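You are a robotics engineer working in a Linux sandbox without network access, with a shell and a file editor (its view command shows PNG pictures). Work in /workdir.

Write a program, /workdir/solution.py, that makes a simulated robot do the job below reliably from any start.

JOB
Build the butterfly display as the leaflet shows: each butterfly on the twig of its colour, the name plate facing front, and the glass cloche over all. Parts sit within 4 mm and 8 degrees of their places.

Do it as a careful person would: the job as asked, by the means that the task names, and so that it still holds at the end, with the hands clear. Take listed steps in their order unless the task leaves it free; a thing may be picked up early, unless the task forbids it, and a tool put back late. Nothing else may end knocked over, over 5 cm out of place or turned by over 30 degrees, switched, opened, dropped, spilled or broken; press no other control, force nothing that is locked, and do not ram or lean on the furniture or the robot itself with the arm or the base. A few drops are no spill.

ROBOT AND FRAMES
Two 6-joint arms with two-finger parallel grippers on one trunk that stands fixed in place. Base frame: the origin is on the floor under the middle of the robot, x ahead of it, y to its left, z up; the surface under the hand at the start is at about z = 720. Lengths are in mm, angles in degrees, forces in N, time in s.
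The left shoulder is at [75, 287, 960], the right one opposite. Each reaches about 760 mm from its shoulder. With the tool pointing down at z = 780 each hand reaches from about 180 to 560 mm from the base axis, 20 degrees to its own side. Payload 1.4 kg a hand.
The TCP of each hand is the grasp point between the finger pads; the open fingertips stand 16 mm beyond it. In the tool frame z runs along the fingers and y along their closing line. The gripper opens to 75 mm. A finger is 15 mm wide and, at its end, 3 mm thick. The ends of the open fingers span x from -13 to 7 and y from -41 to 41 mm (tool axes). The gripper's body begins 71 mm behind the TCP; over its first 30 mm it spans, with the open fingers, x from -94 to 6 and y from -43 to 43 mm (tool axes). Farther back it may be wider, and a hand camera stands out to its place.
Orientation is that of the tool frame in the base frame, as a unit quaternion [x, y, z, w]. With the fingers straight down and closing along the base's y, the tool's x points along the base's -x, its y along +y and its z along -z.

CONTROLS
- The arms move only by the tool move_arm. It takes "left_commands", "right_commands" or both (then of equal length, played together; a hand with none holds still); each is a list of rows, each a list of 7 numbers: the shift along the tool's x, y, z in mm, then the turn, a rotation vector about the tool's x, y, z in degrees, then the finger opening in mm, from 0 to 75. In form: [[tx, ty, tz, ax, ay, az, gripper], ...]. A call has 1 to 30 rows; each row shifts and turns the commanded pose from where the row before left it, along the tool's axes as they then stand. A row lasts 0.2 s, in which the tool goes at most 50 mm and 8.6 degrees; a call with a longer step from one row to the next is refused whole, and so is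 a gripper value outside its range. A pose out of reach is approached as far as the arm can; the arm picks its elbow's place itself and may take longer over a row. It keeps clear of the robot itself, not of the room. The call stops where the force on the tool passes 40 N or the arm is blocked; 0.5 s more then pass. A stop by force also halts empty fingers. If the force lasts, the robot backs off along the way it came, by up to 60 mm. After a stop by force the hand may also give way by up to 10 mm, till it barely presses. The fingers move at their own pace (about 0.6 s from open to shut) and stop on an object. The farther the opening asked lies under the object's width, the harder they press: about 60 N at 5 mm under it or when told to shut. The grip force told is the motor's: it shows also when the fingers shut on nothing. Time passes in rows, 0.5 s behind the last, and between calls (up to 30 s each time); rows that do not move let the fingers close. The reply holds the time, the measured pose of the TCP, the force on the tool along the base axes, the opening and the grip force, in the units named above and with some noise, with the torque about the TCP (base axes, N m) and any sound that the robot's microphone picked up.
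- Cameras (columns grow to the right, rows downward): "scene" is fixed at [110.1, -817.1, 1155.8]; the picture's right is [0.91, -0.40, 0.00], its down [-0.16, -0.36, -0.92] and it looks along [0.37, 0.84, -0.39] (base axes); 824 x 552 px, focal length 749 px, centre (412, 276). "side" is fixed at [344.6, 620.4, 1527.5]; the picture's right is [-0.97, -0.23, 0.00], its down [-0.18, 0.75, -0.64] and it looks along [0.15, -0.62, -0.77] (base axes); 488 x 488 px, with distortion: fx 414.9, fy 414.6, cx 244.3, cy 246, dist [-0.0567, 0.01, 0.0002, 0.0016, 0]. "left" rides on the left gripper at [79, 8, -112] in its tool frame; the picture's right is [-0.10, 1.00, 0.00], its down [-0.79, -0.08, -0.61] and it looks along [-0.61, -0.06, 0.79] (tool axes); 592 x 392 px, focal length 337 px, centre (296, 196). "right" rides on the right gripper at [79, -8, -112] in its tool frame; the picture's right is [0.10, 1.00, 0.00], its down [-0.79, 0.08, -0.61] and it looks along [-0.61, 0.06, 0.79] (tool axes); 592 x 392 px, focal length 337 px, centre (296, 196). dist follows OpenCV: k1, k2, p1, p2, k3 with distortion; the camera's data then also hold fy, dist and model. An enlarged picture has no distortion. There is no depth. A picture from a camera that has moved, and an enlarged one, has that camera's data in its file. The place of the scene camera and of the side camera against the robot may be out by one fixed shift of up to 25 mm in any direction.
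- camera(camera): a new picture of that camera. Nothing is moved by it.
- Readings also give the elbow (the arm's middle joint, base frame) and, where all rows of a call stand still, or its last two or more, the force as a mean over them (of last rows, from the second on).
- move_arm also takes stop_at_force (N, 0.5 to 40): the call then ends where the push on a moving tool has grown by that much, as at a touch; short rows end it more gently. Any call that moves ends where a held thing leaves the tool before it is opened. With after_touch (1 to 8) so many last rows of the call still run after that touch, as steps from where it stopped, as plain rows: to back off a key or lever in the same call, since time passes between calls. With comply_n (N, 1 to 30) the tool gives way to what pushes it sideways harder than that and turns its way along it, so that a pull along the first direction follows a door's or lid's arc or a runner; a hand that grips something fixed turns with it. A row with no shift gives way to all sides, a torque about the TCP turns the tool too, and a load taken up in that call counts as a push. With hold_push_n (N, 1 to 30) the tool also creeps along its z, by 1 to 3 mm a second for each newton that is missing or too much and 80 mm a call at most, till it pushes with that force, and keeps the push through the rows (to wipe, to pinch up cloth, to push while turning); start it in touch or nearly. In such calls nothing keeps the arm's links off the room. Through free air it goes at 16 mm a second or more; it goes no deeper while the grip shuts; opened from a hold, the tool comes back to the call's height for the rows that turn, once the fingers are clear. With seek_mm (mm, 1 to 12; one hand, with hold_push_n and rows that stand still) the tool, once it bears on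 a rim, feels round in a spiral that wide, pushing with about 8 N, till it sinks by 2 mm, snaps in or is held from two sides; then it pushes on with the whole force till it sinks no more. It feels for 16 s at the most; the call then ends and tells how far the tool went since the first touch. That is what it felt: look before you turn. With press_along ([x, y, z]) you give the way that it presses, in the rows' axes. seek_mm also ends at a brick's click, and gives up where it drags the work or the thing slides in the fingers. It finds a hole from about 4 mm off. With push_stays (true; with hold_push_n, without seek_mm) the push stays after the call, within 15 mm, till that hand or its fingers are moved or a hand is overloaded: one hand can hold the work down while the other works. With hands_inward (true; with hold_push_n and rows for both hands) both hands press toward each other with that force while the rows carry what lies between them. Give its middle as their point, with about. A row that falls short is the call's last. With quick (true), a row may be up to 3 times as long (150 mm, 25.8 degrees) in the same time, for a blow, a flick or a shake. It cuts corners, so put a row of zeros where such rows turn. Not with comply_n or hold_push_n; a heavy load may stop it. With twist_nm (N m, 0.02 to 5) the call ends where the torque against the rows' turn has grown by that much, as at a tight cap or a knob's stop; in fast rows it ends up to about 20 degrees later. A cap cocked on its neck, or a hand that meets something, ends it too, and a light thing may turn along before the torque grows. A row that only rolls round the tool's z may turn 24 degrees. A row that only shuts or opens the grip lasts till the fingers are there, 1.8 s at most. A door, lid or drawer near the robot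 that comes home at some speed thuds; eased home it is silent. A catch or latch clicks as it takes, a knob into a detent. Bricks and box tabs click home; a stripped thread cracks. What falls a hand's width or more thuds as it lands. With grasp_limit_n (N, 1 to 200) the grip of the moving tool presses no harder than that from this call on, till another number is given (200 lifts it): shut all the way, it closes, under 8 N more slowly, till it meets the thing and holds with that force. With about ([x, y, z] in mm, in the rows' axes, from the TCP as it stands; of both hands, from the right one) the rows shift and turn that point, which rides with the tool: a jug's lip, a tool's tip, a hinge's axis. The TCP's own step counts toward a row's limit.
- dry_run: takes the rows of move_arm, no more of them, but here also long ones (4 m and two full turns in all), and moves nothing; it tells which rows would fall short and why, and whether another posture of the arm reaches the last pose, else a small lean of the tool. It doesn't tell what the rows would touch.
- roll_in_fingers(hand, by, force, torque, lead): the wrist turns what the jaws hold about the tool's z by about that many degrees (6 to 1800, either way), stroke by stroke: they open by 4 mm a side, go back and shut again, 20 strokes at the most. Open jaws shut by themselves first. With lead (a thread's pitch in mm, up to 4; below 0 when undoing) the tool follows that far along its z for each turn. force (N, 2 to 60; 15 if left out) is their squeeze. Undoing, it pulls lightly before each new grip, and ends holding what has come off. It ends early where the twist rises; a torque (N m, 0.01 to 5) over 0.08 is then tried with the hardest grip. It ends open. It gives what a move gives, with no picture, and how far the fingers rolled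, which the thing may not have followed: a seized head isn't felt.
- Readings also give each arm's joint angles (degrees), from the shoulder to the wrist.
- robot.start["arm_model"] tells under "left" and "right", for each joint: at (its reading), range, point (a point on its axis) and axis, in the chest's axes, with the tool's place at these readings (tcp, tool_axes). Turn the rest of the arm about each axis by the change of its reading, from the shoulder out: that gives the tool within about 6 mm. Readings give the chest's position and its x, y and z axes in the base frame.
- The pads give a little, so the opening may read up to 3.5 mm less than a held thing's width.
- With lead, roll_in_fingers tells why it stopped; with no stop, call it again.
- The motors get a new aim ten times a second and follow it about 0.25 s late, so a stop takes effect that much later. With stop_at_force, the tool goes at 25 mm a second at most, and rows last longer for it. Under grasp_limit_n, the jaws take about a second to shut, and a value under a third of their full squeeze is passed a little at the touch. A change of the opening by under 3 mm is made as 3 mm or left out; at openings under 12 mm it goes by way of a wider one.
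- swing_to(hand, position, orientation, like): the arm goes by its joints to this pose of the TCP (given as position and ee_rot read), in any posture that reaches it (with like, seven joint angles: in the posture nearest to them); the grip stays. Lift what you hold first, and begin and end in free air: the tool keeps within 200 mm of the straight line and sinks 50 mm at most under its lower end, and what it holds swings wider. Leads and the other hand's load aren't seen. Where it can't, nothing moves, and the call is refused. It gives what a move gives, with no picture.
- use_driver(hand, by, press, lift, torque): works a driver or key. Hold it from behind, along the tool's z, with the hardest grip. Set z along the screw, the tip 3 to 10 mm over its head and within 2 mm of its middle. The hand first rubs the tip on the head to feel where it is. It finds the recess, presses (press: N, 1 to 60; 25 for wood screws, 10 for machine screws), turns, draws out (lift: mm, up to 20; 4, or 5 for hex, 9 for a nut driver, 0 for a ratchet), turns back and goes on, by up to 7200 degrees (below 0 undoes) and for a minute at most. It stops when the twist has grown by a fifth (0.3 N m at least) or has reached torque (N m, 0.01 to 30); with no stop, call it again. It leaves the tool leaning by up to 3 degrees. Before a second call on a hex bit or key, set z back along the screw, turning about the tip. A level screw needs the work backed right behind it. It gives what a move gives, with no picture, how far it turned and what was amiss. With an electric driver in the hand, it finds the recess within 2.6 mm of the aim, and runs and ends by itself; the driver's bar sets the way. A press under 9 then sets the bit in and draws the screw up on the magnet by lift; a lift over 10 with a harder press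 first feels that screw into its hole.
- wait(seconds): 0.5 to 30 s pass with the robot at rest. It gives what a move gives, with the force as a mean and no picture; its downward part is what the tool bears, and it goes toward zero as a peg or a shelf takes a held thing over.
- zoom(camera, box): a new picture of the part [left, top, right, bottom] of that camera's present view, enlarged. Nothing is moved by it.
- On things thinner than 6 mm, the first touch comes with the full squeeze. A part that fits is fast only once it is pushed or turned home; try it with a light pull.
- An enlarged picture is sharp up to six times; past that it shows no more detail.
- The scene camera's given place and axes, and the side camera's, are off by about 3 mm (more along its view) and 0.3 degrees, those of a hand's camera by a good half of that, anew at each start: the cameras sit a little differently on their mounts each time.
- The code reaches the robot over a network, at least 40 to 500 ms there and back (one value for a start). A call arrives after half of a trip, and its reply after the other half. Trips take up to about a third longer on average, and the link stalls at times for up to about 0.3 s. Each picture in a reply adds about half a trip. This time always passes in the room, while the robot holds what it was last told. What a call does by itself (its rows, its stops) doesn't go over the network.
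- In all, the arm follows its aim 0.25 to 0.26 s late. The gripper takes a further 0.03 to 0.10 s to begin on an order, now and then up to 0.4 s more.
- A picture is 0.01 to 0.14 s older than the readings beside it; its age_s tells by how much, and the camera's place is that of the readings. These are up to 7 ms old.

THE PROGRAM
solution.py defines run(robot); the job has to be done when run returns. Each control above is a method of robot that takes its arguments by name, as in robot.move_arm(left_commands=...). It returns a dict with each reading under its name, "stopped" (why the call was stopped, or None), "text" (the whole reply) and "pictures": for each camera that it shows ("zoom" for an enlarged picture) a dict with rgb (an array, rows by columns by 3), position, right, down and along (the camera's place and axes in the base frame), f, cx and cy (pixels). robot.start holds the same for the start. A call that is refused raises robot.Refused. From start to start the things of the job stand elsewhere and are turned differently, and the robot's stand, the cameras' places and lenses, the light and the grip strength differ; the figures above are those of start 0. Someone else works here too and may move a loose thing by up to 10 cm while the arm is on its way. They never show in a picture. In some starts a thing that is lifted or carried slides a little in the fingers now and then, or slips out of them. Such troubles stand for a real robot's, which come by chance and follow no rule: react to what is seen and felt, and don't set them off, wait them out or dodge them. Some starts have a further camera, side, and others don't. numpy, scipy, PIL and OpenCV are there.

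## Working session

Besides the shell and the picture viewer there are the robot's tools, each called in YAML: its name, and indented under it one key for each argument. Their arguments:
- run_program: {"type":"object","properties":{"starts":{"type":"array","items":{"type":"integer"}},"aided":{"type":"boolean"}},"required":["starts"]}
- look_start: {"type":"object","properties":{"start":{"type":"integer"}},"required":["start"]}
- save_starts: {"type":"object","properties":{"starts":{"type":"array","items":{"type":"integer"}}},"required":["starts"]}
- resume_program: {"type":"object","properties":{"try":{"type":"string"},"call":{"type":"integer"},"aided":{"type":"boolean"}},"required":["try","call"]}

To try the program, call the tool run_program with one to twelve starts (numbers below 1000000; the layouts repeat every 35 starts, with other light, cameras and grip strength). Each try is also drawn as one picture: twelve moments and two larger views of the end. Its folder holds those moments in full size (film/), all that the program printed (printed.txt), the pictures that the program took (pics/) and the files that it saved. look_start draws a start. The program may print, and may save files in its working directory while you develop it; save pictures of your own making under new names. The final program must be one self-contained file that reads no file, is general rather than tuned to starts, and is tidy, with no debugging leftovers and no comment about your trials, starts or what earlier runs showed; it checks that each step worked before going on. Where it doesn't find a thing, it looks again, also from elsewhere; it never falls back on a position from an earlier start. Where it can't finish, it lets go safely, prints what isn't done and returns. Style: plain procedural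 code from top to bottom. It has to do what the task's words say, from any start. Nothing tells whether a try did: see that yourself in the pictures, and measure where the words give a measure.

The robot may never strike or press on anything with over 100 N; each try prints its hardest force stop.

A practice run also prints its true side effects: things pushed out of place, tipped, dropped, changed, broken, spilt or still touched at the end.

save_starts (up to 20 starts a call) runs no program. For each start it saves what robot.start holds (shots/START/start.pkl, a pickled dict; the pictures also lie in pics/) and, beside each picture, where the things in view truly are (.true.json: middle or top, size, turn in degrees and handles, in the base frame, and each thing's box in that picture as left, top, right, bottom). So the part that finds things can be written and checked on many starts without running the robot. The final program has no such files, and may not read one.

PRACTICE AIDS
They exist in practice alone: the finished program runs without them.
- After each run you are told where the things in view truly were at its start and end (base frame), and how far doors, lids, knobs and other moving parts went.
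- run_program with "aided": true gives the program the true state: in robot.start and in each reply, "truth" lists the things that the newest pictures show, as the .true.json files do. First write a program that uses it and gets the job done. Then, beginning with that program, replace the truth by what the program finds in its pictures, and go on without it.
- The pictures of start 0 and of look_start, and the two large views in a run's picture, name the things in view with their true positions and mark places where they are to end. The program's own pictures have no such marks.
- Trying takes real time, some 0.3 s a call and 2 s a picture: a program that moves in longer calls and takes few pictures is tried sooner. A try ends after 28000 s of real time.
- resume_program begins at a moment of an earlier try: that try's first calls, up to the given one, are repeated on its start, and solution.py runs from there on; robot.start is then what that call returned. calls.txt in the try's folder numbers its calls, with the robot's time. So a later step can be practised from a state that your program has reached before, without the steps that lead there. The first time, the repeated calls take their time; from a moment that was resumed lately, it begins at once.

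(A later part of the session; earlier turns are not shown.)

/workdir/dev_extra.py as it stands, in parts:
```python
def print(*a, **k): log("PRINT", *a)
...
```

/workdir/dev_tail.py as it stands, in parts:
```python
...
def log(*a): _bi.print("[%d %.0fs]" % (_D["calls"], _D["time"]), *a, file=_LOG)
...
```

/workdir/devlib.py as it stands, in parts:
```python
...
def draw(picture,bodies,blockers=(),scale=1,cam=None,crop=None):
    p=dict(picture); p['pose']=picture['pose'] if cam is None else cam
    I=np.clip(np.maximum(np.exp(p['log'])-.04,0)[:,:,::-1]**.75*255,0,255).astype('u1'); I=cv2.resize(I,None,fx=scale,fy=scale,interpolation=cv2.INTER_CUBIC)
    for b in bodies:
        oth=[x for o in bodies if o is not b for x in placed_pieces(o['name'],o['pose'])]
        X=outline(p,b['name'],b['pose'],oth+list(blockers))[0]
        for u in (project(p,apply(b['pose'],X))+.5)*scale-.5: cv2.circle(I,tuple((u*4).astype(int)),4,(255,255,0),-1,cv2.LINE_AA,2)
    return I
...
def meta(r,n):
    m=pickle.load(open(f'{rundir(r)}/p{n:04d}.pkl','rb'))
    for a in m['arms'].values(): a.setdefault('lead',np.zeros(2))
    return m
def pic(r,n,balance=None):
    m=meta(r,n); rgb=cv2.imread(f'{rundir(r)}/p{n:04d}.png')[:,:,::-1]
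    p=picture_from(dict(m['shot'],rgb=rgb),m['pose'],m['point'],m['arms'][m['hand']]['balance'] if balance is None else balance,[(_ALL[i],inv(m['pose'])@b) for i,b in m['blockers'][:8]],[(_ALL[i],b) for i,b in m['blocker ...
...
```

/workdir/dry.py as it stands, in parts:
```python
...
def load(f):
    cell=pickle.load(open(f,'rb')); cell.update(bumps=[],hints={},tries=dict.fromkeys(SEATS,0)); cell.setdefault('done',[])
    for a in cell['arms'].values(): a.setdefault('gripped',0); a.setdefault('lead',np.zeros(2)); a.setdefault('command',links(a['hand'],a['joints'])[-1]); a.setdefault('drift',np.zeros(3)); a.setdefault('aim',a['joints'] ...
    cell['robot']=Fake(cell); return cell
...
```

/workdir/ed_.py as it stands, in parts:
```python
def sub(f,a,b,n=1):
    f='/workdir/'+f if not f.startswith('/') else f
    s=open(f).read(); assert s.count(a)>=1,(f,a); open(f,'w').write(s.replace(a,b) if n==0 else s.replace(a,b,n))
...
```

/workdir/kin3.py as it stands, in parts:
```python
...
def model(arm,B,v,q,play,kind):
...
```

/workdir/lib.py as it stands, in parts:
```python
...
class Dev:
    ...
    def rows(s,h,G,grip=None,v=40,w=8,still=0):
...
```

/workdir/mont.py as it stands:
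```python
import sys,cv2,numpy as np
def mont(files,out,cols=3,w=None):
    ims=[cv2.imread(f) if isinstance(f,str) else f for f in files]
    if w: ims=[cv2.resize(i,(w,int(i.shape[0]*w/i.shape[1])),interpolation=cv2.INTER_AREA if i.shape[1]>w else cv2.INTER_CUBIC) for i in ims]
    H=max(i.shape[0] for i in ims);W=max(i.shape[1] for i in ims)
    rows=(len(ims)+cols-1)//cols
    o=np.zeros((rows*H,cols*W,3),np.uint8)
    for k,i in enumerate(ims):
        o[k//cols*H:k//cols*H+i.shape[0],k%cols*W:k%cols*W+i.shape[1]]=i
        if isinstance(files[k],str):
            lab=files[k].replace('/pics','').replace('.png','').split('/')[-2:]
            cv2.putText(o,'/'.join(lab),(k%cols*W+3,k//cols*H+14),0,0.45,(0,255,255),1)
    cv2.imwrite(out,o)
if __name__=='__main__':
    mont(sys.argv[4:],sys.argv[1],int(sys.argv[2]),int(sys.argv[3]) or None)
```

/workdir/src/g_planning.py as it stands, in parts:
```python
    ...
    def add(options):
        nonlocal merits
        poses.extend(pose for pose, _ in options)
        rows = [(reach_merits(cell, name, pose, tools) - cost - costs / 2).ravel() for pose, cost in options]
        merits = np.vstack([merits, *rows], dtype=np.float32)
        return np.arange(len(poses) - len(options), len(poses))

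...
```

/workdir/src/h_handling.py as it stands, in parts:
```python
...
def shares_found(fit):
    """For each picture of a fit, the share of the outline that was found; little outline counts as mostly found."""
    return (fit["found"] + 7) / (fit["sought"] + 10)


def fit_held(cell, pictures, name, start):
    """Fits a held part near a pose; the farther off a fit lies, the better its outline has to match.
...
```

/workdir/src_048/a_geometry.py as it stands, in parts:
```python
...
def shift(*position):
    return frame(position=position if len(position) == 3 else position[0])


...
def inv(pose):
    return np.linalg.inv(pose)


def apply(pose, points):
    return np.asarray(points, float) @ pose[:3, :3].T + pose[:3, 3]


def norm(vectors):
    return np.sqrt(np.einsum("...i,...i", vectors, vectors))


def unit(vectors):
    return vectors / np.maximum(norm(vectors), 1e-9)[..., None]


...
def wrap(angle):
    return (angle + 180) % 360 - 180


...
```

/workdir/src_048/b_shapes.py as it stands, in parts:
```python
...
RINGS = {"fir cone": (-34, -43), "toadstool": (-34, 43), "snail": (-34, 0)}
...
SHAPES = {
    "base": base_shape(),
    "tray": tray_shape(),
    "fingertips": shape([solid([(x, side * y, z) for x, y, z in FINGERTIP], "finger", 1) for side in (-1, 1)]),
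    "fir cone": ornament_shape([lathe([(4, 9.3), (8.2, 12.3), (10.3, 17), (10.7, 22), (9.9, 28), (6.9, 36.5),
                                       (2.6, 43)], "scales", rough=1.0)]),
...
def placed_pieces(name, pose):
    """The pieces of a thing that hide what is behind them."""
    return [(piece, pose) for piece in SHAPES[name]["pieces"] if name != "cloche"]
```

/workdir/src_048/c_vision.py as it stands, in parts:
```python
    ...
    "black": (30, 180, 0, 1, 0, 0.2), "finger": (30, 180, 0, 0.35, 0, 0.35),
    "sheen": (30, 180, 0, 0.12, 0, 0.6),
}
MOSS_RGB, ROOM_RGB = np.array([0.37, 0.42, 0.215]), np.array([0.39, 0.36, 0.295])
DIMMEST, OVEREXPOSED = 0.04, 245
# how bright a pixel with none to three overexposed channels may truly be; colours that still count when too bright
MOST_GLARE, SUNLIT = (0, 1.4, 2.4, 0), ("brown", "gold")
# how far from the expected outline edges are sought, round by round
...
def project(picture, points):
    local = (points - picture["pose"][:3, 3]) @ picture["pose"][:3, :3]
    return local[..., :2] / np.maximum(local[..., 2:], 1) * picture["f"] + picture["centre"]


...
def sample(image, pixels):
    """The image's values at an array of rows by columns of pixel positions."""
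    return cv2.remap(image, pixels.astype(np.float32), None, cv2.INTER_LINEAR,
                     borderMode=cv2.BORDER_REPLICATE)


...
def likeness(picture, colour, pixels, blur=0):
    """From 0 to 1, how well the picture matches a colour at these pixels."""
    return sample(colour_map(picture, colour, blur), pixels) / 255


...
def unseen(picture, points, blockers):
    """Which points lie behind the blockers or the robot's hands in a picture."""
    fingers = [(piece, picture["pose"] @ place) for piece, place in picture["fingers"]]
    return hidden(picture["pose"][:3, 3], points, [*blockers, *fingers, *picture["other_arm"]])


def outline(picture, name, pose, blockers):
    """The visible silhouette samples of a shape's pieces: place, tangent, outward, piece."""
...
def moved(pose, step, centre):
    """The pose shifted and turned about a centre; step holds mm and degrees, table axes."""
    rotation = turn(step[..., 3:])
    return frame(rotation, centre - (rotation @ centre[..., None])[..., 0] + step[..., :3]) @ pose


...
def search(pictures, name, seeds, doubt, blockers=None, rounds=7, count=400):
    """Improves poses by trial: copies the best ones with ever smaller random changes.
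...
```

View /workdir/v/a.png

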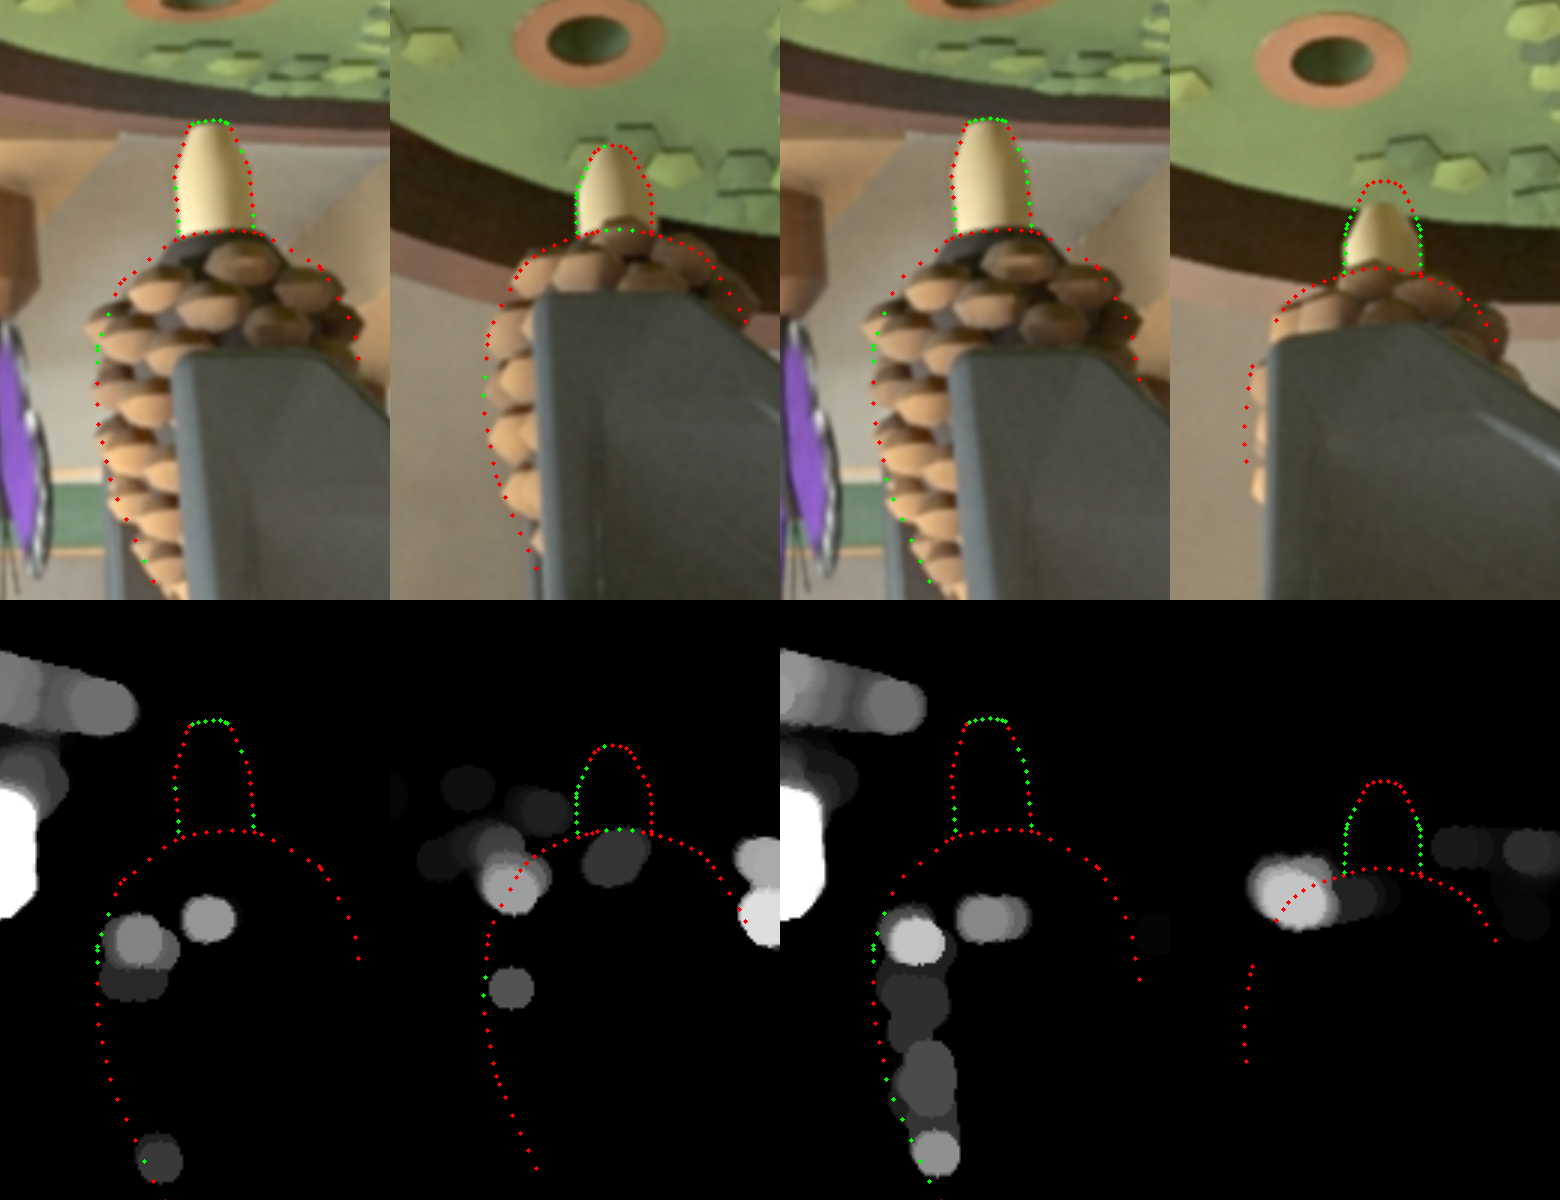

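```bash
cd /workdir && export OMP_NUM_THREADS=1 && cat > conedata.py <<'EOF'
from devlib import *
import re
out=[]
for d in sorted(glob.glob('runs/0[3-5]*_start*')):
    run,start=map(int,re.findall(r'(\d+)_start(\d+)',d)[0]); r=(run,start)
    if not os.path.exists(d+'/log.pkl') or not os.path.exists(d+'/log.txt'): continue
    try: L=pickle.load(open(d+'/log.pkl','rb'))
    except Exception: continue
    if not L['fits']: continue
    lines=open(d+'/log.txt').read().split('\n'); cur=[]; 
    for l in lines:
        if '=====' in l: cur=[]
        m=re.search(r'fit_held #(\d+) s([\d.]+)',l)
        if m: cur.append(int(m[1]))
        if '] sink' in l or 'put TROUBLE' in l:
            ok='TROUBLE' not in l
            for i in cur:
                call,ns,bodies,cams=L['fits'][i]
                if bodies[0]['name'] in RINGS and all(os.path.exists(f'{d}/p{n:04d}.png') for n in ns): out.append(dict(r=r,i=i,ns=ns,name=bodies[0]['name'],pose=bodies[0]['pose'],cams=cams,ok=ok))
            cur=[]
pickle.dump(out,open('conedata.pkl','wb'))
from collections import Counter
print(Counter((o['name'],o['ok']) for o in out)); print(len({o['r'] for o in out}))
EOF
python3 conedata.py; df -h /workdir | tail -1
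```

```text
Counter({('snail', True): 360, ('toadstool', True): 318, ('fir cone', True): 313, ('fir cone', False): 121, ('toadstool', False): 24, ('snail', False): 22})
79
/dev/vda        252G   25G   57G  30% /
```

```bash
cd /workdir && export OMP_NUM_THREADS=1 && cat > pegcol.py <<'EOF'
from devlib import *
D=pickle.load(open('conedata.pkl','rb')); seen=set(); rows=[]; tiles=[]; sc=[]
for o in D:
    if not o['ok'] or (o['r'],o['name']) in seen: continue
    seen.add((o['r'],o['name']))
    try: p=dict(pic(o['r'],o['ns'][1]),pose=o['cams'][1])
    except Exception as e: continue
    name,pose=o['name'],o['pose']; model=SHAPES[name]
    hsv=cv2.cvtColor(np.exp(p['log'])-DIMMEST,cv2.COLOR_RGB2HSV)
    for col,lst in (('wood',rows),('scales',sc)):
        sk=model['skin'][model['colours'][model['skin_owner']]==col]
        if not len(sk): continue
        X=apply(pose,sk[:,:3]); N=sk[:,3:6]@pose[:3,:3].T
        k=(np.sum(N*unit(p['pose'][:3,3]-X),1)>.5)&~unseen(p,X,placed_pieces(name,pose))
        if k.sum()<8: continue
        v=sample(hsv,project(p,X[k])[None])[0]; v[:,0]=wrap(v[:,0])
        lst.append(np.r_[o['r'],np.percentile(v,[15,50,85],axis=0).T.ravel()])
for t,a in (('peg',rows),('scales',sc)):
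    a=np.array(a); print(t,len(a)); print(np.percentile(a[:,2:],[2,10,50,90,98],axis=0))
EOF
python3 pegcol.py
```

```text
peg 219
[[31.39 32.73 34.83  0.35  0.41  0.47  0.16  0.25  0.29]
 [32.65 34.26 36.84  0.39  0.45  0.51  0.24  0.31  0.37]
 [35.48 37.13 39.51  0.45  0.53  0.62  0.33  0.41  0.5 ]
 [38.37 40.5  43.4   0.56  0.63  0.68  0.48  0.62  0.74]
 [40.47 42.21 45.48  0.61  0.67  0.73  0.65  0.78  0.88]]
scales 72
[[20.15 23.58 26.05  0.42  0.55  0.63  0.05  0.09  0.12]
 [22.34 25.31 26.72  0.47  0.58  0.68  0.07  0.13  0.19]
 [24.26 26.24 28.27  0.57  0.67  0.78  0.12  0.19  0.3 ]
 [25.72 27.34 30.26  0.66  0.76  0.84  0.19  0.32  0.45]
 [26.2  28.01 31.33  0.73  0.8   0.87  0.24  0.43  0.58]]
```

```bash
cd /workdir && export OMP_NUM_THREADS=1 && cat > t1.py <<'EOF'
from devlib import *
r=(55,357); rows=[]
for n in (107,113):
    p=pic(r,n); hsv=cv2.cvtColor(np.exp(p['log'])-DIMMEST,cv2.COLOR_RGB2HSV)
    c=(slice(170,392),slice(230,370))
    ims=[draw(p,[])[c], cv2.applyColorMap(np.uint8(np.clip((wrap(hsv[...,0])-10)*6,0,255)),cv2.COLORMAP_JET)[c], cv2.applyColorMap(np.uint8(np.clip(hsv[...,1]*255,0,255)),cv2.COLORMAP_JET)[c], cv2.applyColorMap(np.uint8(np.clip(hsv[...,2]*255,0,255)),cv2.COLORMAP_JET)[c]]
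    rows.append(np.hstack(ims)); print(p['scale'],meta(r,n)['arms']['left']['balance'])
cv2.imwrite('v/a.png',cv2.resize(np.vstack(rows),None,fx=2,fy=2))
EOF
python3 t1.py
```

```text
4.056335408740418 [1.14 1.16 1.2 ]
4.047561985070282 [1.14 1.16 1.2 ]
```

View /workdir/v/a.png

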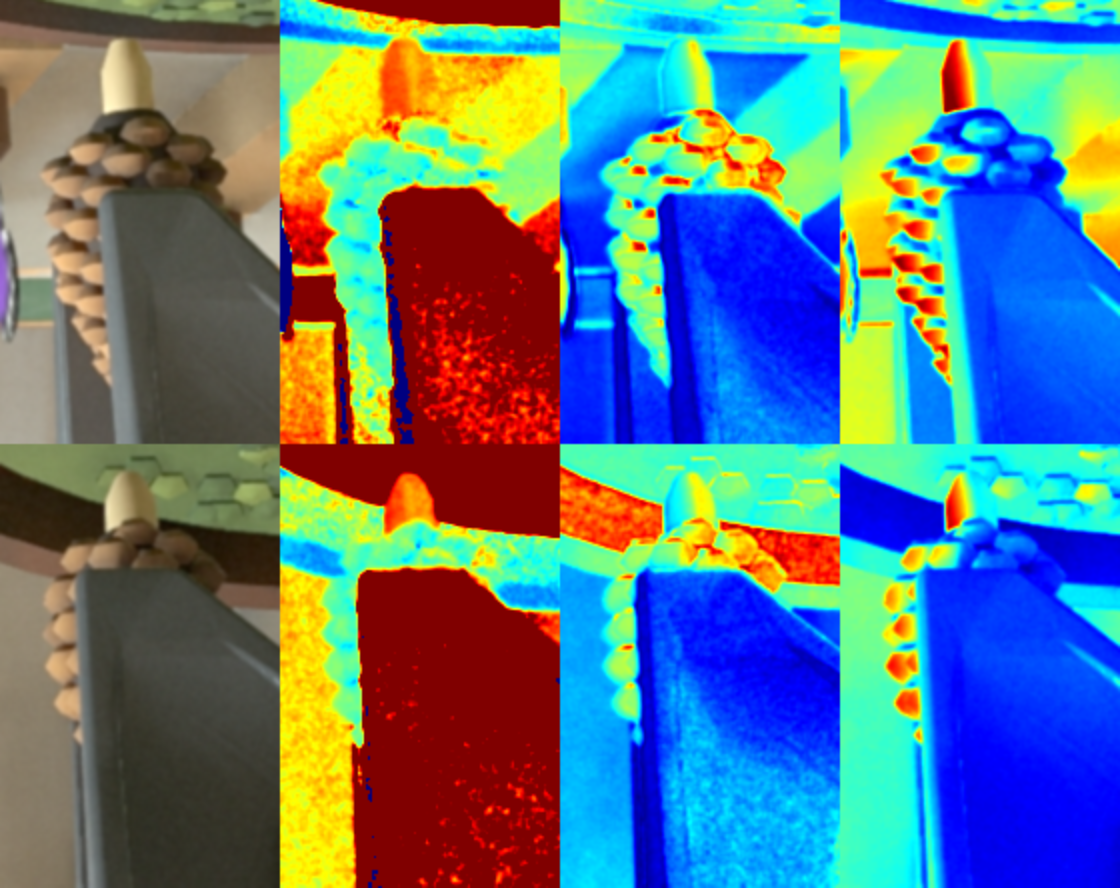

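```bash
cd /workdir && export OMP_NUM_THREADS=1 && grep -n '"wood"\|"scales"' src/*.py | cut -c1-170; cat > conebench.py <<'EOF'
# conebench.py TAG name
import sys
from devlib import *
from multiprocessing import Pool
tag,name=sys.argv[1],sys.argv[2]
D=[o for o in pickle.load(open('conedata.pkl','rb')) if o['name']==name]
cnt={}; S=[]
for o in D:
    k=(o['r'],o['ok']); cnt[k]=cnt.get(k,0)+1
    if (o['ok'] and cnt[k]<=2) or (not o['ok'] and cnt[k]<=6): S.append(o)
def load(o):
    m=meta(o['r'],o['ns'][0]); raw=[pic(o['r'],n) for n in o['ns']]
    ps=[dict(p,pose=c) for p,c in zip(raw,o['cams'])]; tip=o['pose'][:3,3]
    d=apply(ps[0]['pose']@inv(raw[0]['pose']),tip)-tip
    ps[1]['other_arm']=[(a,shift(d)@b) for a,b in ps[1]['other_arm']]
    return dict(poses=m['poses'],arms=m['arms'],done=[]),ps
def work(k):
    o=S[k]; rng=np.random.default_rng(k)
    try: cell,ps=load(o)
    except Exception as e: return None
    res=[]
    for j in range(2):
        step=rng.normal(size=6)*(1.5,1.5,1.5,2.5,2.5,0)
        f=fit_held(cell,ps,name,moved(o['pose'],step,apply(o['pose'],(0,0,25))))
        res.append(dict(pose=f['pose'],cams=[p['pose'] for p in f['pictures']],shares=shares_found(f),support=f['support']))
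    return dict(o,res=res)
if __name__=='__main__':
    with Pool(2) as P: R=[r for r in P.map(work,range(len(S)),4) if r]
    pickle.dump(R,open(f'cb_{tag}.pkl','wb'))
    for ok in (True,False):
        Q=[r for r in R if r['ok']==ok]
        sp=np.array([norm(r['res'][0]['pose'][:3,3]-r['res'][1]['pose'][:3,3]) for r in Q]); dv=np.array([norm((x['pose']-r['pose'])[:2,3]) for r in Q for x in r['res']])
        sh=np.array([x['shares'] for r in Q for x in r['res']])
        print(ok,len(Q),'spread',np.percentile(sp,[50,80,90,97]),'dev',np.percentile(dv,[50,80,90,97]),'own',np.percentile(sh[:,0],[3,10,50]),'watch',np.percentile(sh[:,1],[3,10,50]),'rej %.2f'%np.mean(sh.min(1)<.35))
EOF
time python3 conebench.py base "fir cone"
```

```text
src/b_shapes.py:105:    pieces = trunk + [prism(key_outline(6.5), (0, 12.5), "wood")]
src/b_shapes.py:138:    return shape([*pieces, lathe([(1.6, 0), (3, 3.5), (3, 9.5)], "wood", sides=16, spacing=1)], *bounds)
src/b_shapes.py:165:    return shape([box(xs, ys, (TRAY, top), "wood", 3) for xs, ys, top in blocks] + holes)
src/b_shapes.py:177:                                       (2.6, 43)], "scales", rough=1.0)]),
src/b_shapes.py:185:                                  disc(12.7, 64, "wood"),
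src/c_vision.py:14:    "wood": (31, 6, 0.38, 0.7, 0.25, 1), "white": (30, 180, 0, 0.17, 0.35, 1),
src/c_vision.py:17:    "wing": (30, 180, 0, 0.45, 0, 0.5), "scales": (23, 6, 0.4, 0.9, 0.03, 0.72),
src/c_vision.py:110:        image = np.uint8(255 * (mottled(picture, image) if colour == "scales" else image))
src/c_vision.py:198:        elif colour == "scales":
src/c_vision.py:267:FAINT = ("stem", "wood", "olive", "black")
src/f_finding.py:7:               "toadstool": ("red",), "snail": ("shell",), "fir cone": ("scales",), "name plate": ("gold",),
True 146 spread [0.17 0.57 1.03 2.01] dev [0.12 0.35 0.73 1.61] own [0.66 0.72 0.84] watch [0.61 0.69 0.82] rej 0.00
False 54 spread [0.53 2.23 3.17 4.07] dev [0.3  1.08 1.88 2.99] own [0.59 0.67 0.82] watch [0.23 0.3  0.7 ] rej 0.15
real	0m35.340s
user	1m6.334s
sys	0m0.200s
```

```bash
cd /workdir && export OMP_NUM_THREADS=1 && rm -rf src_055 && cp -r src src_055 && cat ed_.py | head -30 && python3 - <<'EOF'
from ed_ import *
sub(B,'(3, 9.5)], "wood", sides=16','(3, 9.5)], "peg", sides=16')
sub(C,'''    "sheen": (30, 180, 0, 0.12, 0, 0.6),
''','''    "sheen": (30, 180, 0, 0.12, 0, 0.6), "peg": (39, 7, 0.33, 0.72, 0.2, 1),
''')
sub(C,'FAINT = ("stem", "wood", "olive", "black")','FAINT = ("stem", "wood", "peg", "olive", "black")')
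EOF
grep -n 'FAINT\|UNTELLING' src/*.py | cut -c1-200; python3 conebench.py peg "fir cone"
```

```text
def sub(f,a,b,n=1):
    f='/workdir/'+f if not f.startswith('/') else f
    s=open(f).read(); assert s.count(a)>=1,(f,a); open(f,'w').write(s.replace(a,b) if n==0 else s.replace(a,b,n))
A,B,C,D,E_,F,G,H,Z=['src/'+x+'.py' for x in 'a_geometry b_shapes c_vision d_motion e_looking f_finding g_planning h_handling z_main'.split()]
def func(f,name,text):
    import re
    f='/workdir/'+f; s=open(f).read(); a=s.index('def '+name+'('); m=re.search(r'\n\n\n(?=\S)',s[a:]); b=a+m.start() if m else len(s.rstrip('\n'))
    open(f,'w').write(s[:a]+text.strip('\n')+s[b:])
src/c_vision.py:266:UNTELLING = (None, "hole", "pin", "twig", "wing", "knob")
src/c_vision.py:267:FAINT = ("stem", "wood", "peg", "olive", "black")
src/c_vision.py:277:        if piece["colour"] not in UNTELLING:
src/c_vision.py:279:            chosen += list(own[:100 if index == 0 else 25 if piece["colour"] in FAINT else 50])
src/c_vision.py:297:    halo = RANDOM.permutation(np.flatnonzero(~np.isin(shades, [*UNTELLING[1:], "rim"])))[:seen.sum() // 3]
src/f_finding.py:121:              if colour not in FAINT] or [0.6]
True 146 spread [0.12 0.29 0.68 1.14] dev [0.13 0.33 0.8  1.67] own [0.73 0.8  0.87] watch [0.68 0.74 0.86] rej 0.00
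False 54 spread [0.61 1.83 2.61 3.36] dev [0.41 1.3  2.18 2.62] own [0.67 0.7  0.82] watch [0.31 0.47 0.79] rej 0.04
```

```bash
cd /workdir && export OMP_NUM_THREADS=1 && cp src/c_vision.py /tmp/c_peg.py && python3 - <<'EOF'
from ed_ import *
sub(C,'("brown", "gold")','("brown", "gold", "scales")')
EOF
echo sunlit; python3 conebench.py sun "fir cone"; python3 - <<'EOF'
from ed_ import *
sub(C,'"scales": (23, 6, 0.4, 0.9, 0.03, 0.72)','"scales": (24, 7, 0.4, 0.9, 0.03, 0.72)')
EOF
echo sunlit+hue; python3 conebench.py sunhue "fir cone"; cp /tmp/c_peg.py src/c_vision.py;  python3 - <<'EOF'
from ed_ import *
sub(C,'''        elif colour == "scales":
            like = likeness(picture, colour, line[rows], int(picture["scale"] / 2) + 1)
            contrast[rows] = np.maximum(like[:, :-6] - like[:, 6:], 0) ** 2
            match = 1.0
''','''        elif colour == "scales":
            like = likeness(picture, "cone", line[rows])
            match = (0.2 + 0.8 * np.maximum(like[:, :-6], like[:, 1:-5])) * (1 - 0.8 * like[:, 6:])
''')
sub(C,'"peg": (39','"cone": (25, 6, 0.4, 0.9, 0.03, 1), "peg": (39')
EOF
echo plain; python3 conebench.py plain "fir cone"; cp /tmp/c_peg.py src/c_vision.py
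```

```text
sunlit
True 146 spread [0.12 0.27 0.68 1.15] dev [0.12 0.3  0.78 1.62] own [0.74 0.8  0.87] watch [0.69 0.75 0.86] rej 0.00
False 54 spread [0.69 1.8  2.36 2.99] dev [0.46 1.57 2.23 2.62] own [0.68 0.71 0.84] watch [0.31 0.48 0.79] rej 0.04
sunlit+hue
True 146 spread [0.13 0.39 0.7  1.23] dev [0.14 0.33 0.8  1.65] own [0.74 0.79 0.87] watch [0.69 0.75 0.87] rej 0.00
False 54 spread [0.33 1.74 2.12 2.85] dev [0.39 1.52 2.21 2.44] own [0.69 0.7  0.82] watch [0.46 0.54 0.82] rej 0.01
plain
True 146 spread [0.13 0.27 0.5  1.16] dev [0.12 0.3  0.71 1.62] own [0.87 0.9  0.95] watch [0.88 0.91 0.95] rej 0.00
False 54 spread [0.46 1.81 2.64 5.03] dev [0.45 1.51 2.35 4.18] own [0.74 0.78 0.92] watch [0.84 0.87 0.92] rej 0.00
```

```bash
cd /workdir && export OMP_NUM_THREADS=1 && cat > coneworst.py <<'EOF'
import sys
from devlib import *
R=pickle.load(open(f'cb_{sys.argv[1]}.pkl','rb')); a,b=int(sys.argv[2]),int(sys.argv[3])
R.sort(key=lambda r:-norm(r['res'][0]['pose'][:3,3]-r['res'][1]['pose'][:3,3])); tiles=[]
for r in R[a:b]:
    pair=[]
    for k in (0,1):
        p=pic(r['r'],r['ns'][k]); I=draw(p,[],scale=2)
        for x,col in zip(r['res'],((255,255,0),(255,0,255))):
            q=dict(p,pose=x['cams'][k],other_arm=[]); X=outline(q,r['name'],x['pose'],[])[0]
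            for u in (project(q,apply(x['pose'],X))+.5)*2-.5: cv2.circle(I,tuple((u*4).astype(int)),4,col,-1,cv2.LINE_AA,2)
        c=(project(q,apply(x['pose'],(0,0,16)))*2); h=int(p['scale']*2*26)
        pair.append(cv2.resize(cv2.getRectSubPix(I,(2*h,2*h),tuple(map(float,c))),(200,200),interpolation=cv2.INTER_AREA))
    T=np.hstack(pair); d=r['res'][0]['pose'][:3,3]-r['res'][1]['pose'][:3,3]
    v=[unit(c[:3,3]-r['pose'][:3,3]) for c in r['cams']]
    cv2.putText(T,f"{r['r']} f{r['i']} {r['ok']} {d.round(1)} a{np.degrees(np.arccos(v[0]@v[1])):.0f}",(3,12),0,.42,(0,255,255),1); tiles.append(T)
cv2.imwrite('v/a.png',np.vstack([np.hstack(tiles[i:i+4]) for i in range(0,len(tiles),4)]))
EOF
python3 coneworst.py sunhue 0 20
```

```text
(no output)
```

View /workdir/v/a.png

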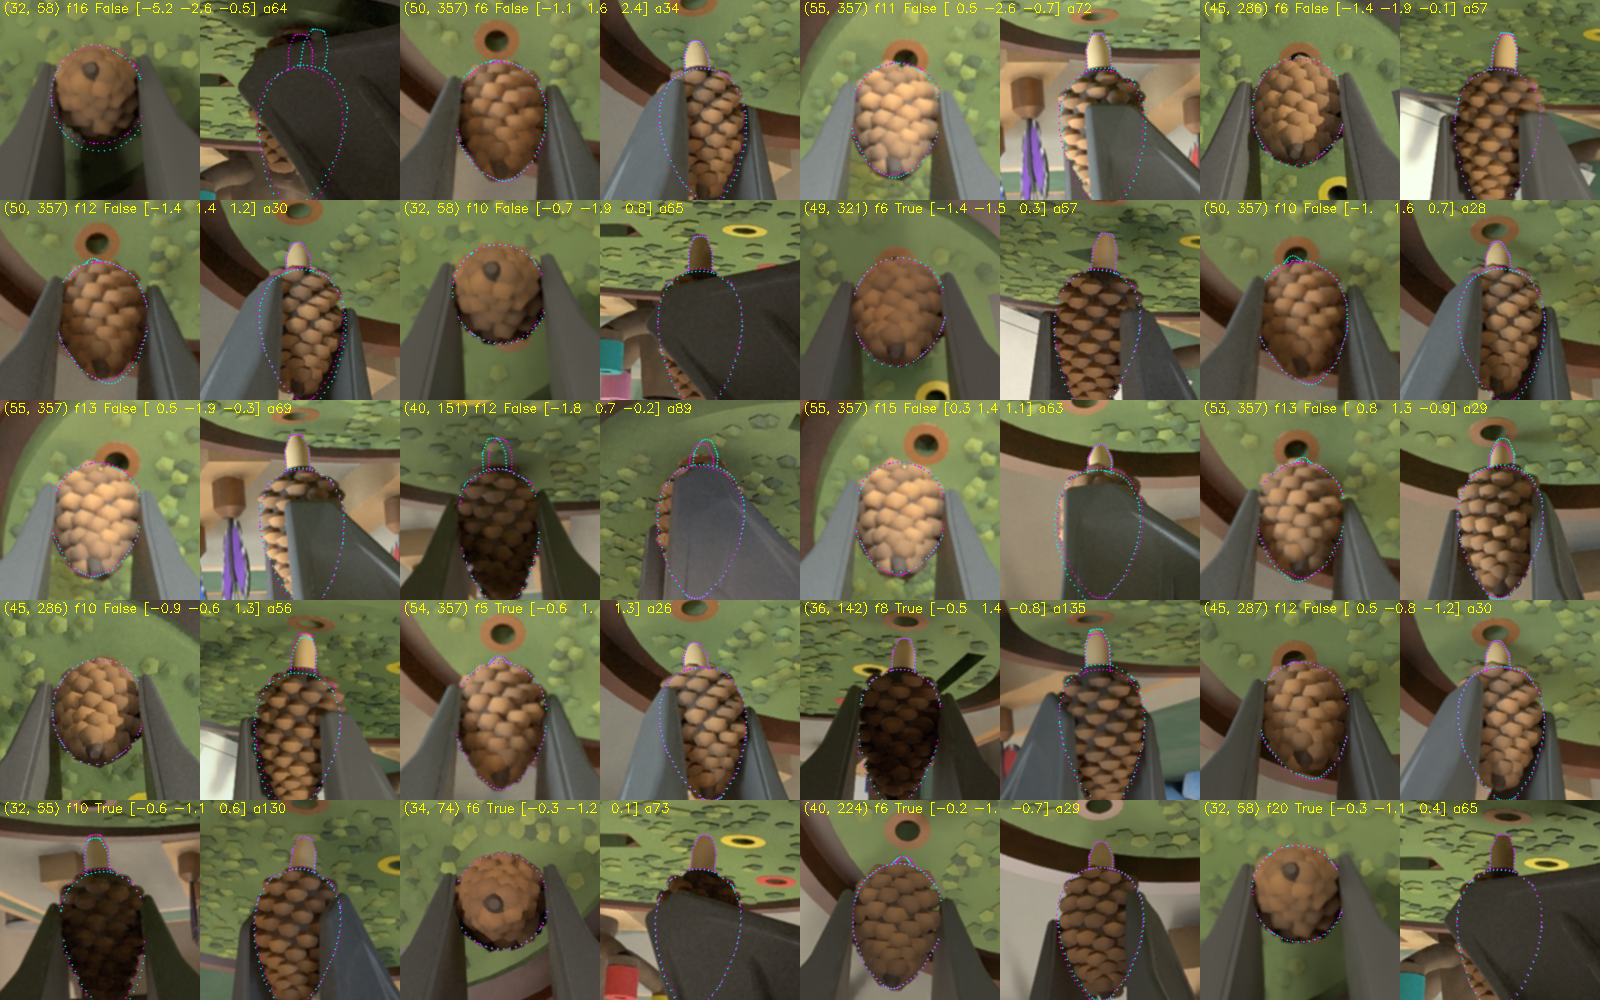

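```bash
cd /workdir && ls -t *.py | head -40 | tr '\n' ' '; echo; cat ev.py | head -50; sed -n 1,260p src/f_finding.py
```

```text
coneworst.py conebench.py t1.py pegcol.py conedata.py coneview.py conefit.py dev_extra.py dev_extra_bias.py solution.py dev_extra_std.py e1.py clr.py frc.py ang.py gl.py yawstat.py turns.py dev_extra_turn.py dev_tail.py finals.py dev_extra_base.py hole.py build.py dry.py cramp.py snailg.py yawb.py lights4.py lights3.py lights2.py lights.py cmpb.py rebench.py glare.py kcal2.py kcal.py kerr.py bigreg.py plate.py 
from devlib import *
import layouts
NM={'snail':'snail shell','name plate':'butterfly name plate'}
def err(s,name,pose):
    t=layouts.table(s)[1].get(NM.get(name,name))
    if t is None: return '?'
    d=middle_of(name,pose)-t[0]; bad=norm(d)>8 or abs(tilt_of(pose)-t[2])>15
    return f"BAD d{d.round()} tilt {tilt_of(pose):.0f}/{t[2]}" if bad else ''
if __name__=='__main__':
  for r in [(16,0),(16,7),(16,9),(17,0),(17,7),(17,9),(17,15),(17,18)] if len(sys.argv)<2 else [(int(sys.argv[1]),int(x)) for x in sys.argv[2:]]:
    cell=dict(poses=dict(base=np.eye(4),tray=np.eye(4)))
    P=[pic(r,n) for n in [n for n in numbers(r) if n<100 and meta(r,n)['radius']==150][:14]]; t=time.time(); s=''
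    for name in sorted(KEY_COLOURS, key=lambda name: name in RINGS):
        G=guesses(cell,P,name)
        s+=' %s %.2f%s'%(name[:3],G[0][1] if G else 0,err(r[1]%35,name,G[0][0]) if G else '')
        if G and G[0][1]>LIKELY: cell['poses'][name]=G[0][0]
    print(r,'%.0fs'%(time.time()-t),s)


# ----------------------------------------------------------------- finding

BUTTERFLIES = [colour + " butterfly" for colour in (*LOWER_SLEEVES, *UPPER_SLEEVES)]
KEY_COLOURS = {"lower branch": ("green", "blue", "orange"), "upper branch": ("purple", "teal", "pink"),
               "toadstool": ("red",), "snail": ("shell",), "fir cone": ("scales",), "name plate": ("gold",),
               **{name: (name.split()[0], "brown") for name in BUTTERFLIES}}
LEFT_PLACES = [(60, 180), (-130, 190), (-140, 380), (-40, 480)]
RIGHT_PLACES = [(-110, -30), (0, -170), (-50, -330)]
ALL_PLACES = [(x, y) for x in (-150, 50) for y in range(-400, 501, 180)]
LIKELY, SURE = 0.38, 0.55
STANDING, SLIDING, TIGHT = (3, 3, 1, 0.1, 0.1, 0.1), (6, 6, 0.1, 0.01, 0.01, 3), (0.3, 0.04)
FRONT, PIVOT, SHELL, KNOB = np.array([-1.0, 0.0, 0.0]), 9 * UP, 19 * UP, 201 * UP
HOLDERS = {"name plate": shift([(-140, 0, -31)]),
           **dict.fromkeys(BUTTERFLIES, shift([(*at, -31.4) for at in RACK_HOLES]))}
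ATTITUDES = frame(Rotation.random(900, 0).as_matrix())
UPRIGHTS = spin(2, np.arange(0, 360, 10.0))
SWEEP = shift(sheet((-120, -120, 0), (240, 0, 0), (0, 240, 0), 6))
STABLE_TILTS = {"fir cone": (0, 90), "snail": (0, 90, 57), "toadstool": (0, 76, 156)}


def attitudes_of(name):
    """Sets of attitudes in which a part may lie; a butterfly's sides look alike, so it is taken to face front."""
    if name in STABLE_TILTS:
        return [turns @ spin(1, tilt) for tilt in STABLE_TILTS[name]
                for turns in np.split(UPRIGHTS, 3 if tilt == 90 else 1)]
    return [turns[turns[:, 0, 0] > 0] if name in BUTTERFLIES else turns for turns in (UPRIGHTS, ATTITUDES)]


def tumbled(pose):
    """The snail standing and lying in all directions, with its shell where it is."""
    attitudes = np.r_[UPRIGHTS[:1], UPRIGHTS[::3] @ spin(1, 82)]
    return shift(apply(pose, SHELL)) @ attitudes @ shift(-SHELL)


def plausibility(name, pose):
    """Below 1 for a pose in which a part would not rest by itself."""
    unsteady = min(abs(tilt_of(pose) - tilt) for tilt in STABLE_TILTS.get(name, [tilt_of(pose)]))
    return np.interp(unsteady, (15, 35), (1, 0.75))


def best_first(name, found):
    """Sorts (pose, rating) guesses by how well they are rated and how well the part would rest so."""
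    return sorted(found, key=lambda guess: -guess[1] * plausibility(name, guess[0]))


def middle_of(name, pose):
    return apply(pose, SHAPES[name]["middle"])


def focus_of(name, pose, margin):
    """The middle and the radius of the ball that a close picture of a part has to show."""
    if name == "cloche":
        return apply(pose, KNOB), 27 + margin
    return middle_of(name, pose), SHAPES[name]["radius"] + margin


def in_sight(picture, points, blockers=()):
    seen = inside(picture, project(picture, points))
    seen[seen] = ~unseen(picture, points[seen], blockers)
    return seen


def height_over_floor(name, poses):
    corners = SHAPES[name]["hull"]["corners"] @ np.swapaxes(poses[..., :3, :3], -1, -2) + poses[..., None, :3, 3]
    return (corners[..., 2] - floor_under(corners)).min(axis=-1)


def is_free(point, known):
    """Whether a point lies clear of the known things."""
    return all(norm(apply(pose, SHAPES[name]["cloud"]) - point).min() > 6
               for name, pose in known.items() if name != "tray")


def glimpses(pictures, colour, size, known):
    """Points at which patches of a colour, about size mm across, line up in the pictures."""
    heights, lines = np.arange(-42, 150, 2.0), []
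    pieces = [piece for name, pose in known.items() if name != "tray" for piece in placed_pieces(name, pose)]
    alike = [(pose @ piece["middle"])[:3] for piece, pose in pieces if piece["colour"] == colour]
    for picture in pictures:
        eye = picture["pose"][:3, 3]
        for ray, area in zip(*blobs(picture, colour, (0.3 * size / 700) ** 2)):
            line = eye + np.outer((heights - eye[2]) / min(ray[2], -0.3), ray)
            explained = any(norm(np.cross(point - eye, ray)) < 7 for point in alike)
            if ray[2] < -0.3 and 0.35 < np.sqrt(area) * norm(line[0] - eye) / size < 3 and not explained:
                lines.append(np.c_[line, np.full(len(line), 0.6 if hidden(eye, line[:1], pieces)[0] else 1)])
    if not lines:
        return []
    points, weights = np.split(np.concatenate(lines[:300]), [3], axis=1)
    agreed, count = np.zeros(len(points)), np.full(len(points), 1.0)
    for picture in pictures:
        near, wide = (patch_likeness(picture, colour, points, share * size) for share in (0.6, 3))
        seen = in_sight(picture, points)
        agreed, count = agreed + seen * (near - wide), count + seen
    scores = (weights[:, 0] * agreed / count * (np.abs(points[:, 0] + 10) < 280) * (np.abs(points[:, 1]) < 650)
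              * ((points[:, 2] < 45) | (norm(points[:, :2]) < 110)))
    chosen = []
    for index in np.argsort(-scores)[:1500]:
        point = points[index]
        if scores[index] > 0.07 and len(chosen) < 7 and all(norm(point - each) > size for each in chosen):
            if is_free(point, known):
                chosen.append(point)
    return chosen


def wing_colour(pictures, name, pose, spot_sets):
    """The colour that most of a butterfly's wing spots show, if any shows clearly."""
    wings = [spots[(colours == name.split()[0]) & (spots[:, 6] > 0)] for spots, colours in spot_sets]
    votes = {colour: colour_scores(pictures, [(spots, np.full(len(spots), colour)) for spots in wings],
                                   pose[None], 0.5)[0] for colour in (*LOWER_SLEEVES, *UPPER_SLEEVES)}
    return max(votes, key=votes.get) if max(votes.values()) > 0.3 else None


def rating_of(name, fit, blockers):
    """From 0 to 1, how well the pictures bear out a fitted part's outline and each of its colours."""
    pictures, pose = fit["pictures"], fit["pose"]
    spot_sets = [spots_in_sight(picture, name, pose, blockers) for picture in pictures]
    shares = [(max(agreed[0], 0) + 3) / (seen[0] + 5)
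              for colour, (agreed, seen) in colour_tallies(pictures, spot_sets, pose[None], 0.5).items()
              if colour not in FAINT] or [0.6]
    rating = np.sqrt(np.exp(np.mean(np.log(shares))) * fit["support"])
    if name in BUTTERFLIES and pose[2, 3] < 10:
        rating *= {name.split()[0]: 1, None: 0.75}.get(wing_colour(pictures, name, pose, spot_sets), 0.4)
    return rating


def match(cell, pictures, name, pose, doubt, slack=(0.9, 0.15)):
    """Fits a part near a pose to the pictures; gives its pose and a rating from 0 to 1."""
    def best_from(poses):
        fits = [fit_edges(pictures, name, start, doubt, blockers, slack=slack) for start in poses]
        return max(((fit["pose"], rating_of(name, fit, blockers)) for fit in fits), key=lambda guess: guess[1])

    blockers = standing_pieces(cell, [name])
    starts = [pose, search(pictures, name, [pose], doubt, blockers)[0]]
    if name == "snail" and len(pictures) > 1:
        starts += [*pose @ UPRIGHTS[6::6], *starts[1] @ UPRIGHTS[3::6]]
    best = best_from(starts)
    if name in BUTTERFLIES and len(pictures) > 1 and pose[2, 3] > 10 and best[1] < 0.68:
        turned = best_from(pose @ spin(2, np.array([-48, -32, -16, 16, 32, 48])))
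        return turned if turned[1] > best[1] + 0.06 else best
    return best


def note_move(cell, name, change):
    """Notes that a thing has moved, and with it all that is seated on it."""
    cell["poses"][name] = change @ cell["poses"][name]
    for part in cell["done"]:
        if SEATS[part][0] == name and part in cell["poses"]:
            note_move(cell, part, change)


def host_fit(pictures, host, pose, blockers, reaches=NEAR):
    """Fits the cameras to a host that stands at a pose; a branch may have turned and tipped in its socket."""
    return fit_edges(pictures, host, pose, (0.1, 2 if host in STANDS else 0.3), blockers, reaches,
                     (reaches[0] / 2, 0.15))


def host_starts(picture, host, pose, blockers):
    """The poses from which a host is sought, each with its reaches and a handicap; the likeliest first."""
    yield pose, NEAR, 0
    by_colour = search([picture], host, [pose], (6, 0.1), blockers)[0]
    handicap = 0.03 + 0.006 * norm(middle_of(host, by_colour) - middle_of(host, pose))
    yield by_colour, NEAR, handicap
    if host in STANDS:
        turns = np.r_[np.outer((0, -4, 4, -8, 8), UP), ring(4, 0, sides=6)]
        for start, extra in ((pose, 0), (by_colour, handicap)):
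            pivot = apply(start, PIVOT)
            upright = moved(start, np.r_[0, 0, 0, turn_of(swing(start[:3, 2], UP))], pivot)
            for turned in moved(upright, np.c_[0 * turns, turns], pivot):
                yield turned, NEAR, 0.04 + extra
    yield pose, FAR, 0.2 if host in STANDS else 0.05


def registered(cell, pictures, host, blockers=()):
    """The pictures with their cameras placed by a host that they show; None if they do not show it.

    A picture in which the host should be seen, but is not, is marked as adrift.
    """
    known, blockers = cell["poses"][host], standing_pieces(cell, [host]) + list(blockers)
    enough, fits = 0.35 if host == "base" else 0.5, []
    for picture in pictures:
        best = dict(support=enough, pose=known, pictures=[picture])
        for start, reaches, handicap in host_starts(picture, host, known, blockers):
            fit = host_fit([picture], host, start, blockers, reaches)
            best = max(best, dict(fit, support=fit["support"] - handicap), key=lambda each: each["support"])
            if best["support"] > 0.72 or not fit["sought"][0]:
                break
        fits.append(best)
    if all(each["support"] == enough for each in fits):
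        return None
    joint = []
    for pose in (each["pose"] for each in fits if each["support"] > enough):
        views = [dict(each["pictures"][0], pose=shift(middle_of(host, pose) - middle_of(host, each["pose"]))
                      @ each["pictures"][0]["pose"]) for each in fits]
        joint.append(host_fit(views, host, pose, blockers))
    fit = max(joint, key=lambda each: each["support"])
    if host in STANDS:
        note_move(cell, host, shift(apply(known, PIVOT) - apply(fit["pose"], PIVOT)) @ fit["pose"] @ inv(known))
    return [dict(view, pose=cell["poses"][host] @ inv(fit["pose"]) @ view["pose"], adrift=adrift)
            for view, adrift in zip(fit["pictures"], fit["found"] < 0.8 * enough * (fit["sought"] - 10))]


def follow_leads(cell, pictures, name, leads, known):
    """The poses clear of known things that (point, seed poses, weight) leads come to, with ratings, best first."""
    found = []
    for point, seeds, weight in leads:
        views = [picture for picture in pictures if in_sight(picture, point[None])[0]]
        views = sorted(views, key=lambda view: norm(view["pose"][:3, 3] - point))[:4]
        if name in STABLE_TILTS and views and norm(point[:2]) > 110:
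            way = unit(sum(unit(view["pose"][:3, 3] - point) for view in views))
            seeds = np.r_[seeds, shift(np.outer(-height_over_floor(name, seeds), way / way[2])) @ seeds]
        heights = height_over_floor(name, seeds)
        seeds = seeds[(heights > -8) & ((heights < 20) | (norm(point[:2]) < 110))]
        if len(seeds) and views:
            doubt = (2, 8) if len(seeds) > 1 else (1, 2)
            pose, score = search(views, name, seeds, doubt, rounds=5, count=160)
            if is_free(middle_of(name, pose), known):
                found.append((pose, score * weight, views))
    found = sorted(found, key=lambda guess: -guess[1])[:5]
    return best_first(name, [match(cell, views, name, pose, (2, 6)) for pose, _, views in found])


def guesses(cell, pictures, name):
    """Poses that a part may have anywhere in these pictures, with their ratings, best first."""
    if name == "cloche":
        return [cloche_guess(cell, pictures)]
    leads = [(middle_of(name, pose), pose[None], 1) for pose in HOLDERS.get(name, ())]
    found = follow_leads(cell, pictures, name, leads, {})
    known = {other: pose for other, pose in cell["poses"].items() if other not in (name, "cloche")}
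    for colour in KEY_COLOURS[name]:
        if found and found[0][1] * plausibility(name, found[0][0]) > 0.68:
            break
        corners = np.concatenate([piece["corners"] for piece in SHAPES[name]["pieces"] if piece["colour"] == colour])
        key, size = (corners.min(axis=0) + corners.max(axis=0)) / 2, min(np.ptp(corners, axis=0).max(), 25)
        leads = [(point, shift(point) @ turns @ shift(-key), 0.95 ** rank)
                 for rank, point in enumerate(glimpses(pictures, colour, size, known)) for turns in attitudes_of(name)]
        found = best_first(name, found + follow_leads(cell, pictures, name, leads, known))
    return found


def cloche_guess(cell, pictures):
    """The pose of the cloche upright on the tray, found by its rim, and its rating."""
    places = shift(sheet((-150, 100, TRAY), (330, 0, 0), (0, 430, 0), 4))
    scores = colour_scores(pictures, [SPOTS["cloche"]] * len(pictures), places, 3)
    pose, _ = search(pictures, "cloche", places[np.argsort(-scores)[:25]], (2, 2, 0.5, 0, 0, 0))
    return match(cell, pictures, "cloche", pose, STANDING)


def nearer_arm(cell, point):
    return min(cell["arms"].values(), key=lambda arm: norm(apply(arm["mount"], SHOULDER[arm["hand"]]) - point))


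def survey(cell, places, count, side=np.zeros(3), arm=None):
    """Wide pictures of these places on the table, by this arm or else by the nearer one."""
    pictures = []
    for place in places:
        point = np.r_[place, -20.0]
        pictures += look_at(cell, arm or nearer_arm(cell, point), point, 150, count, (340, 400), side)
    return pictures
```

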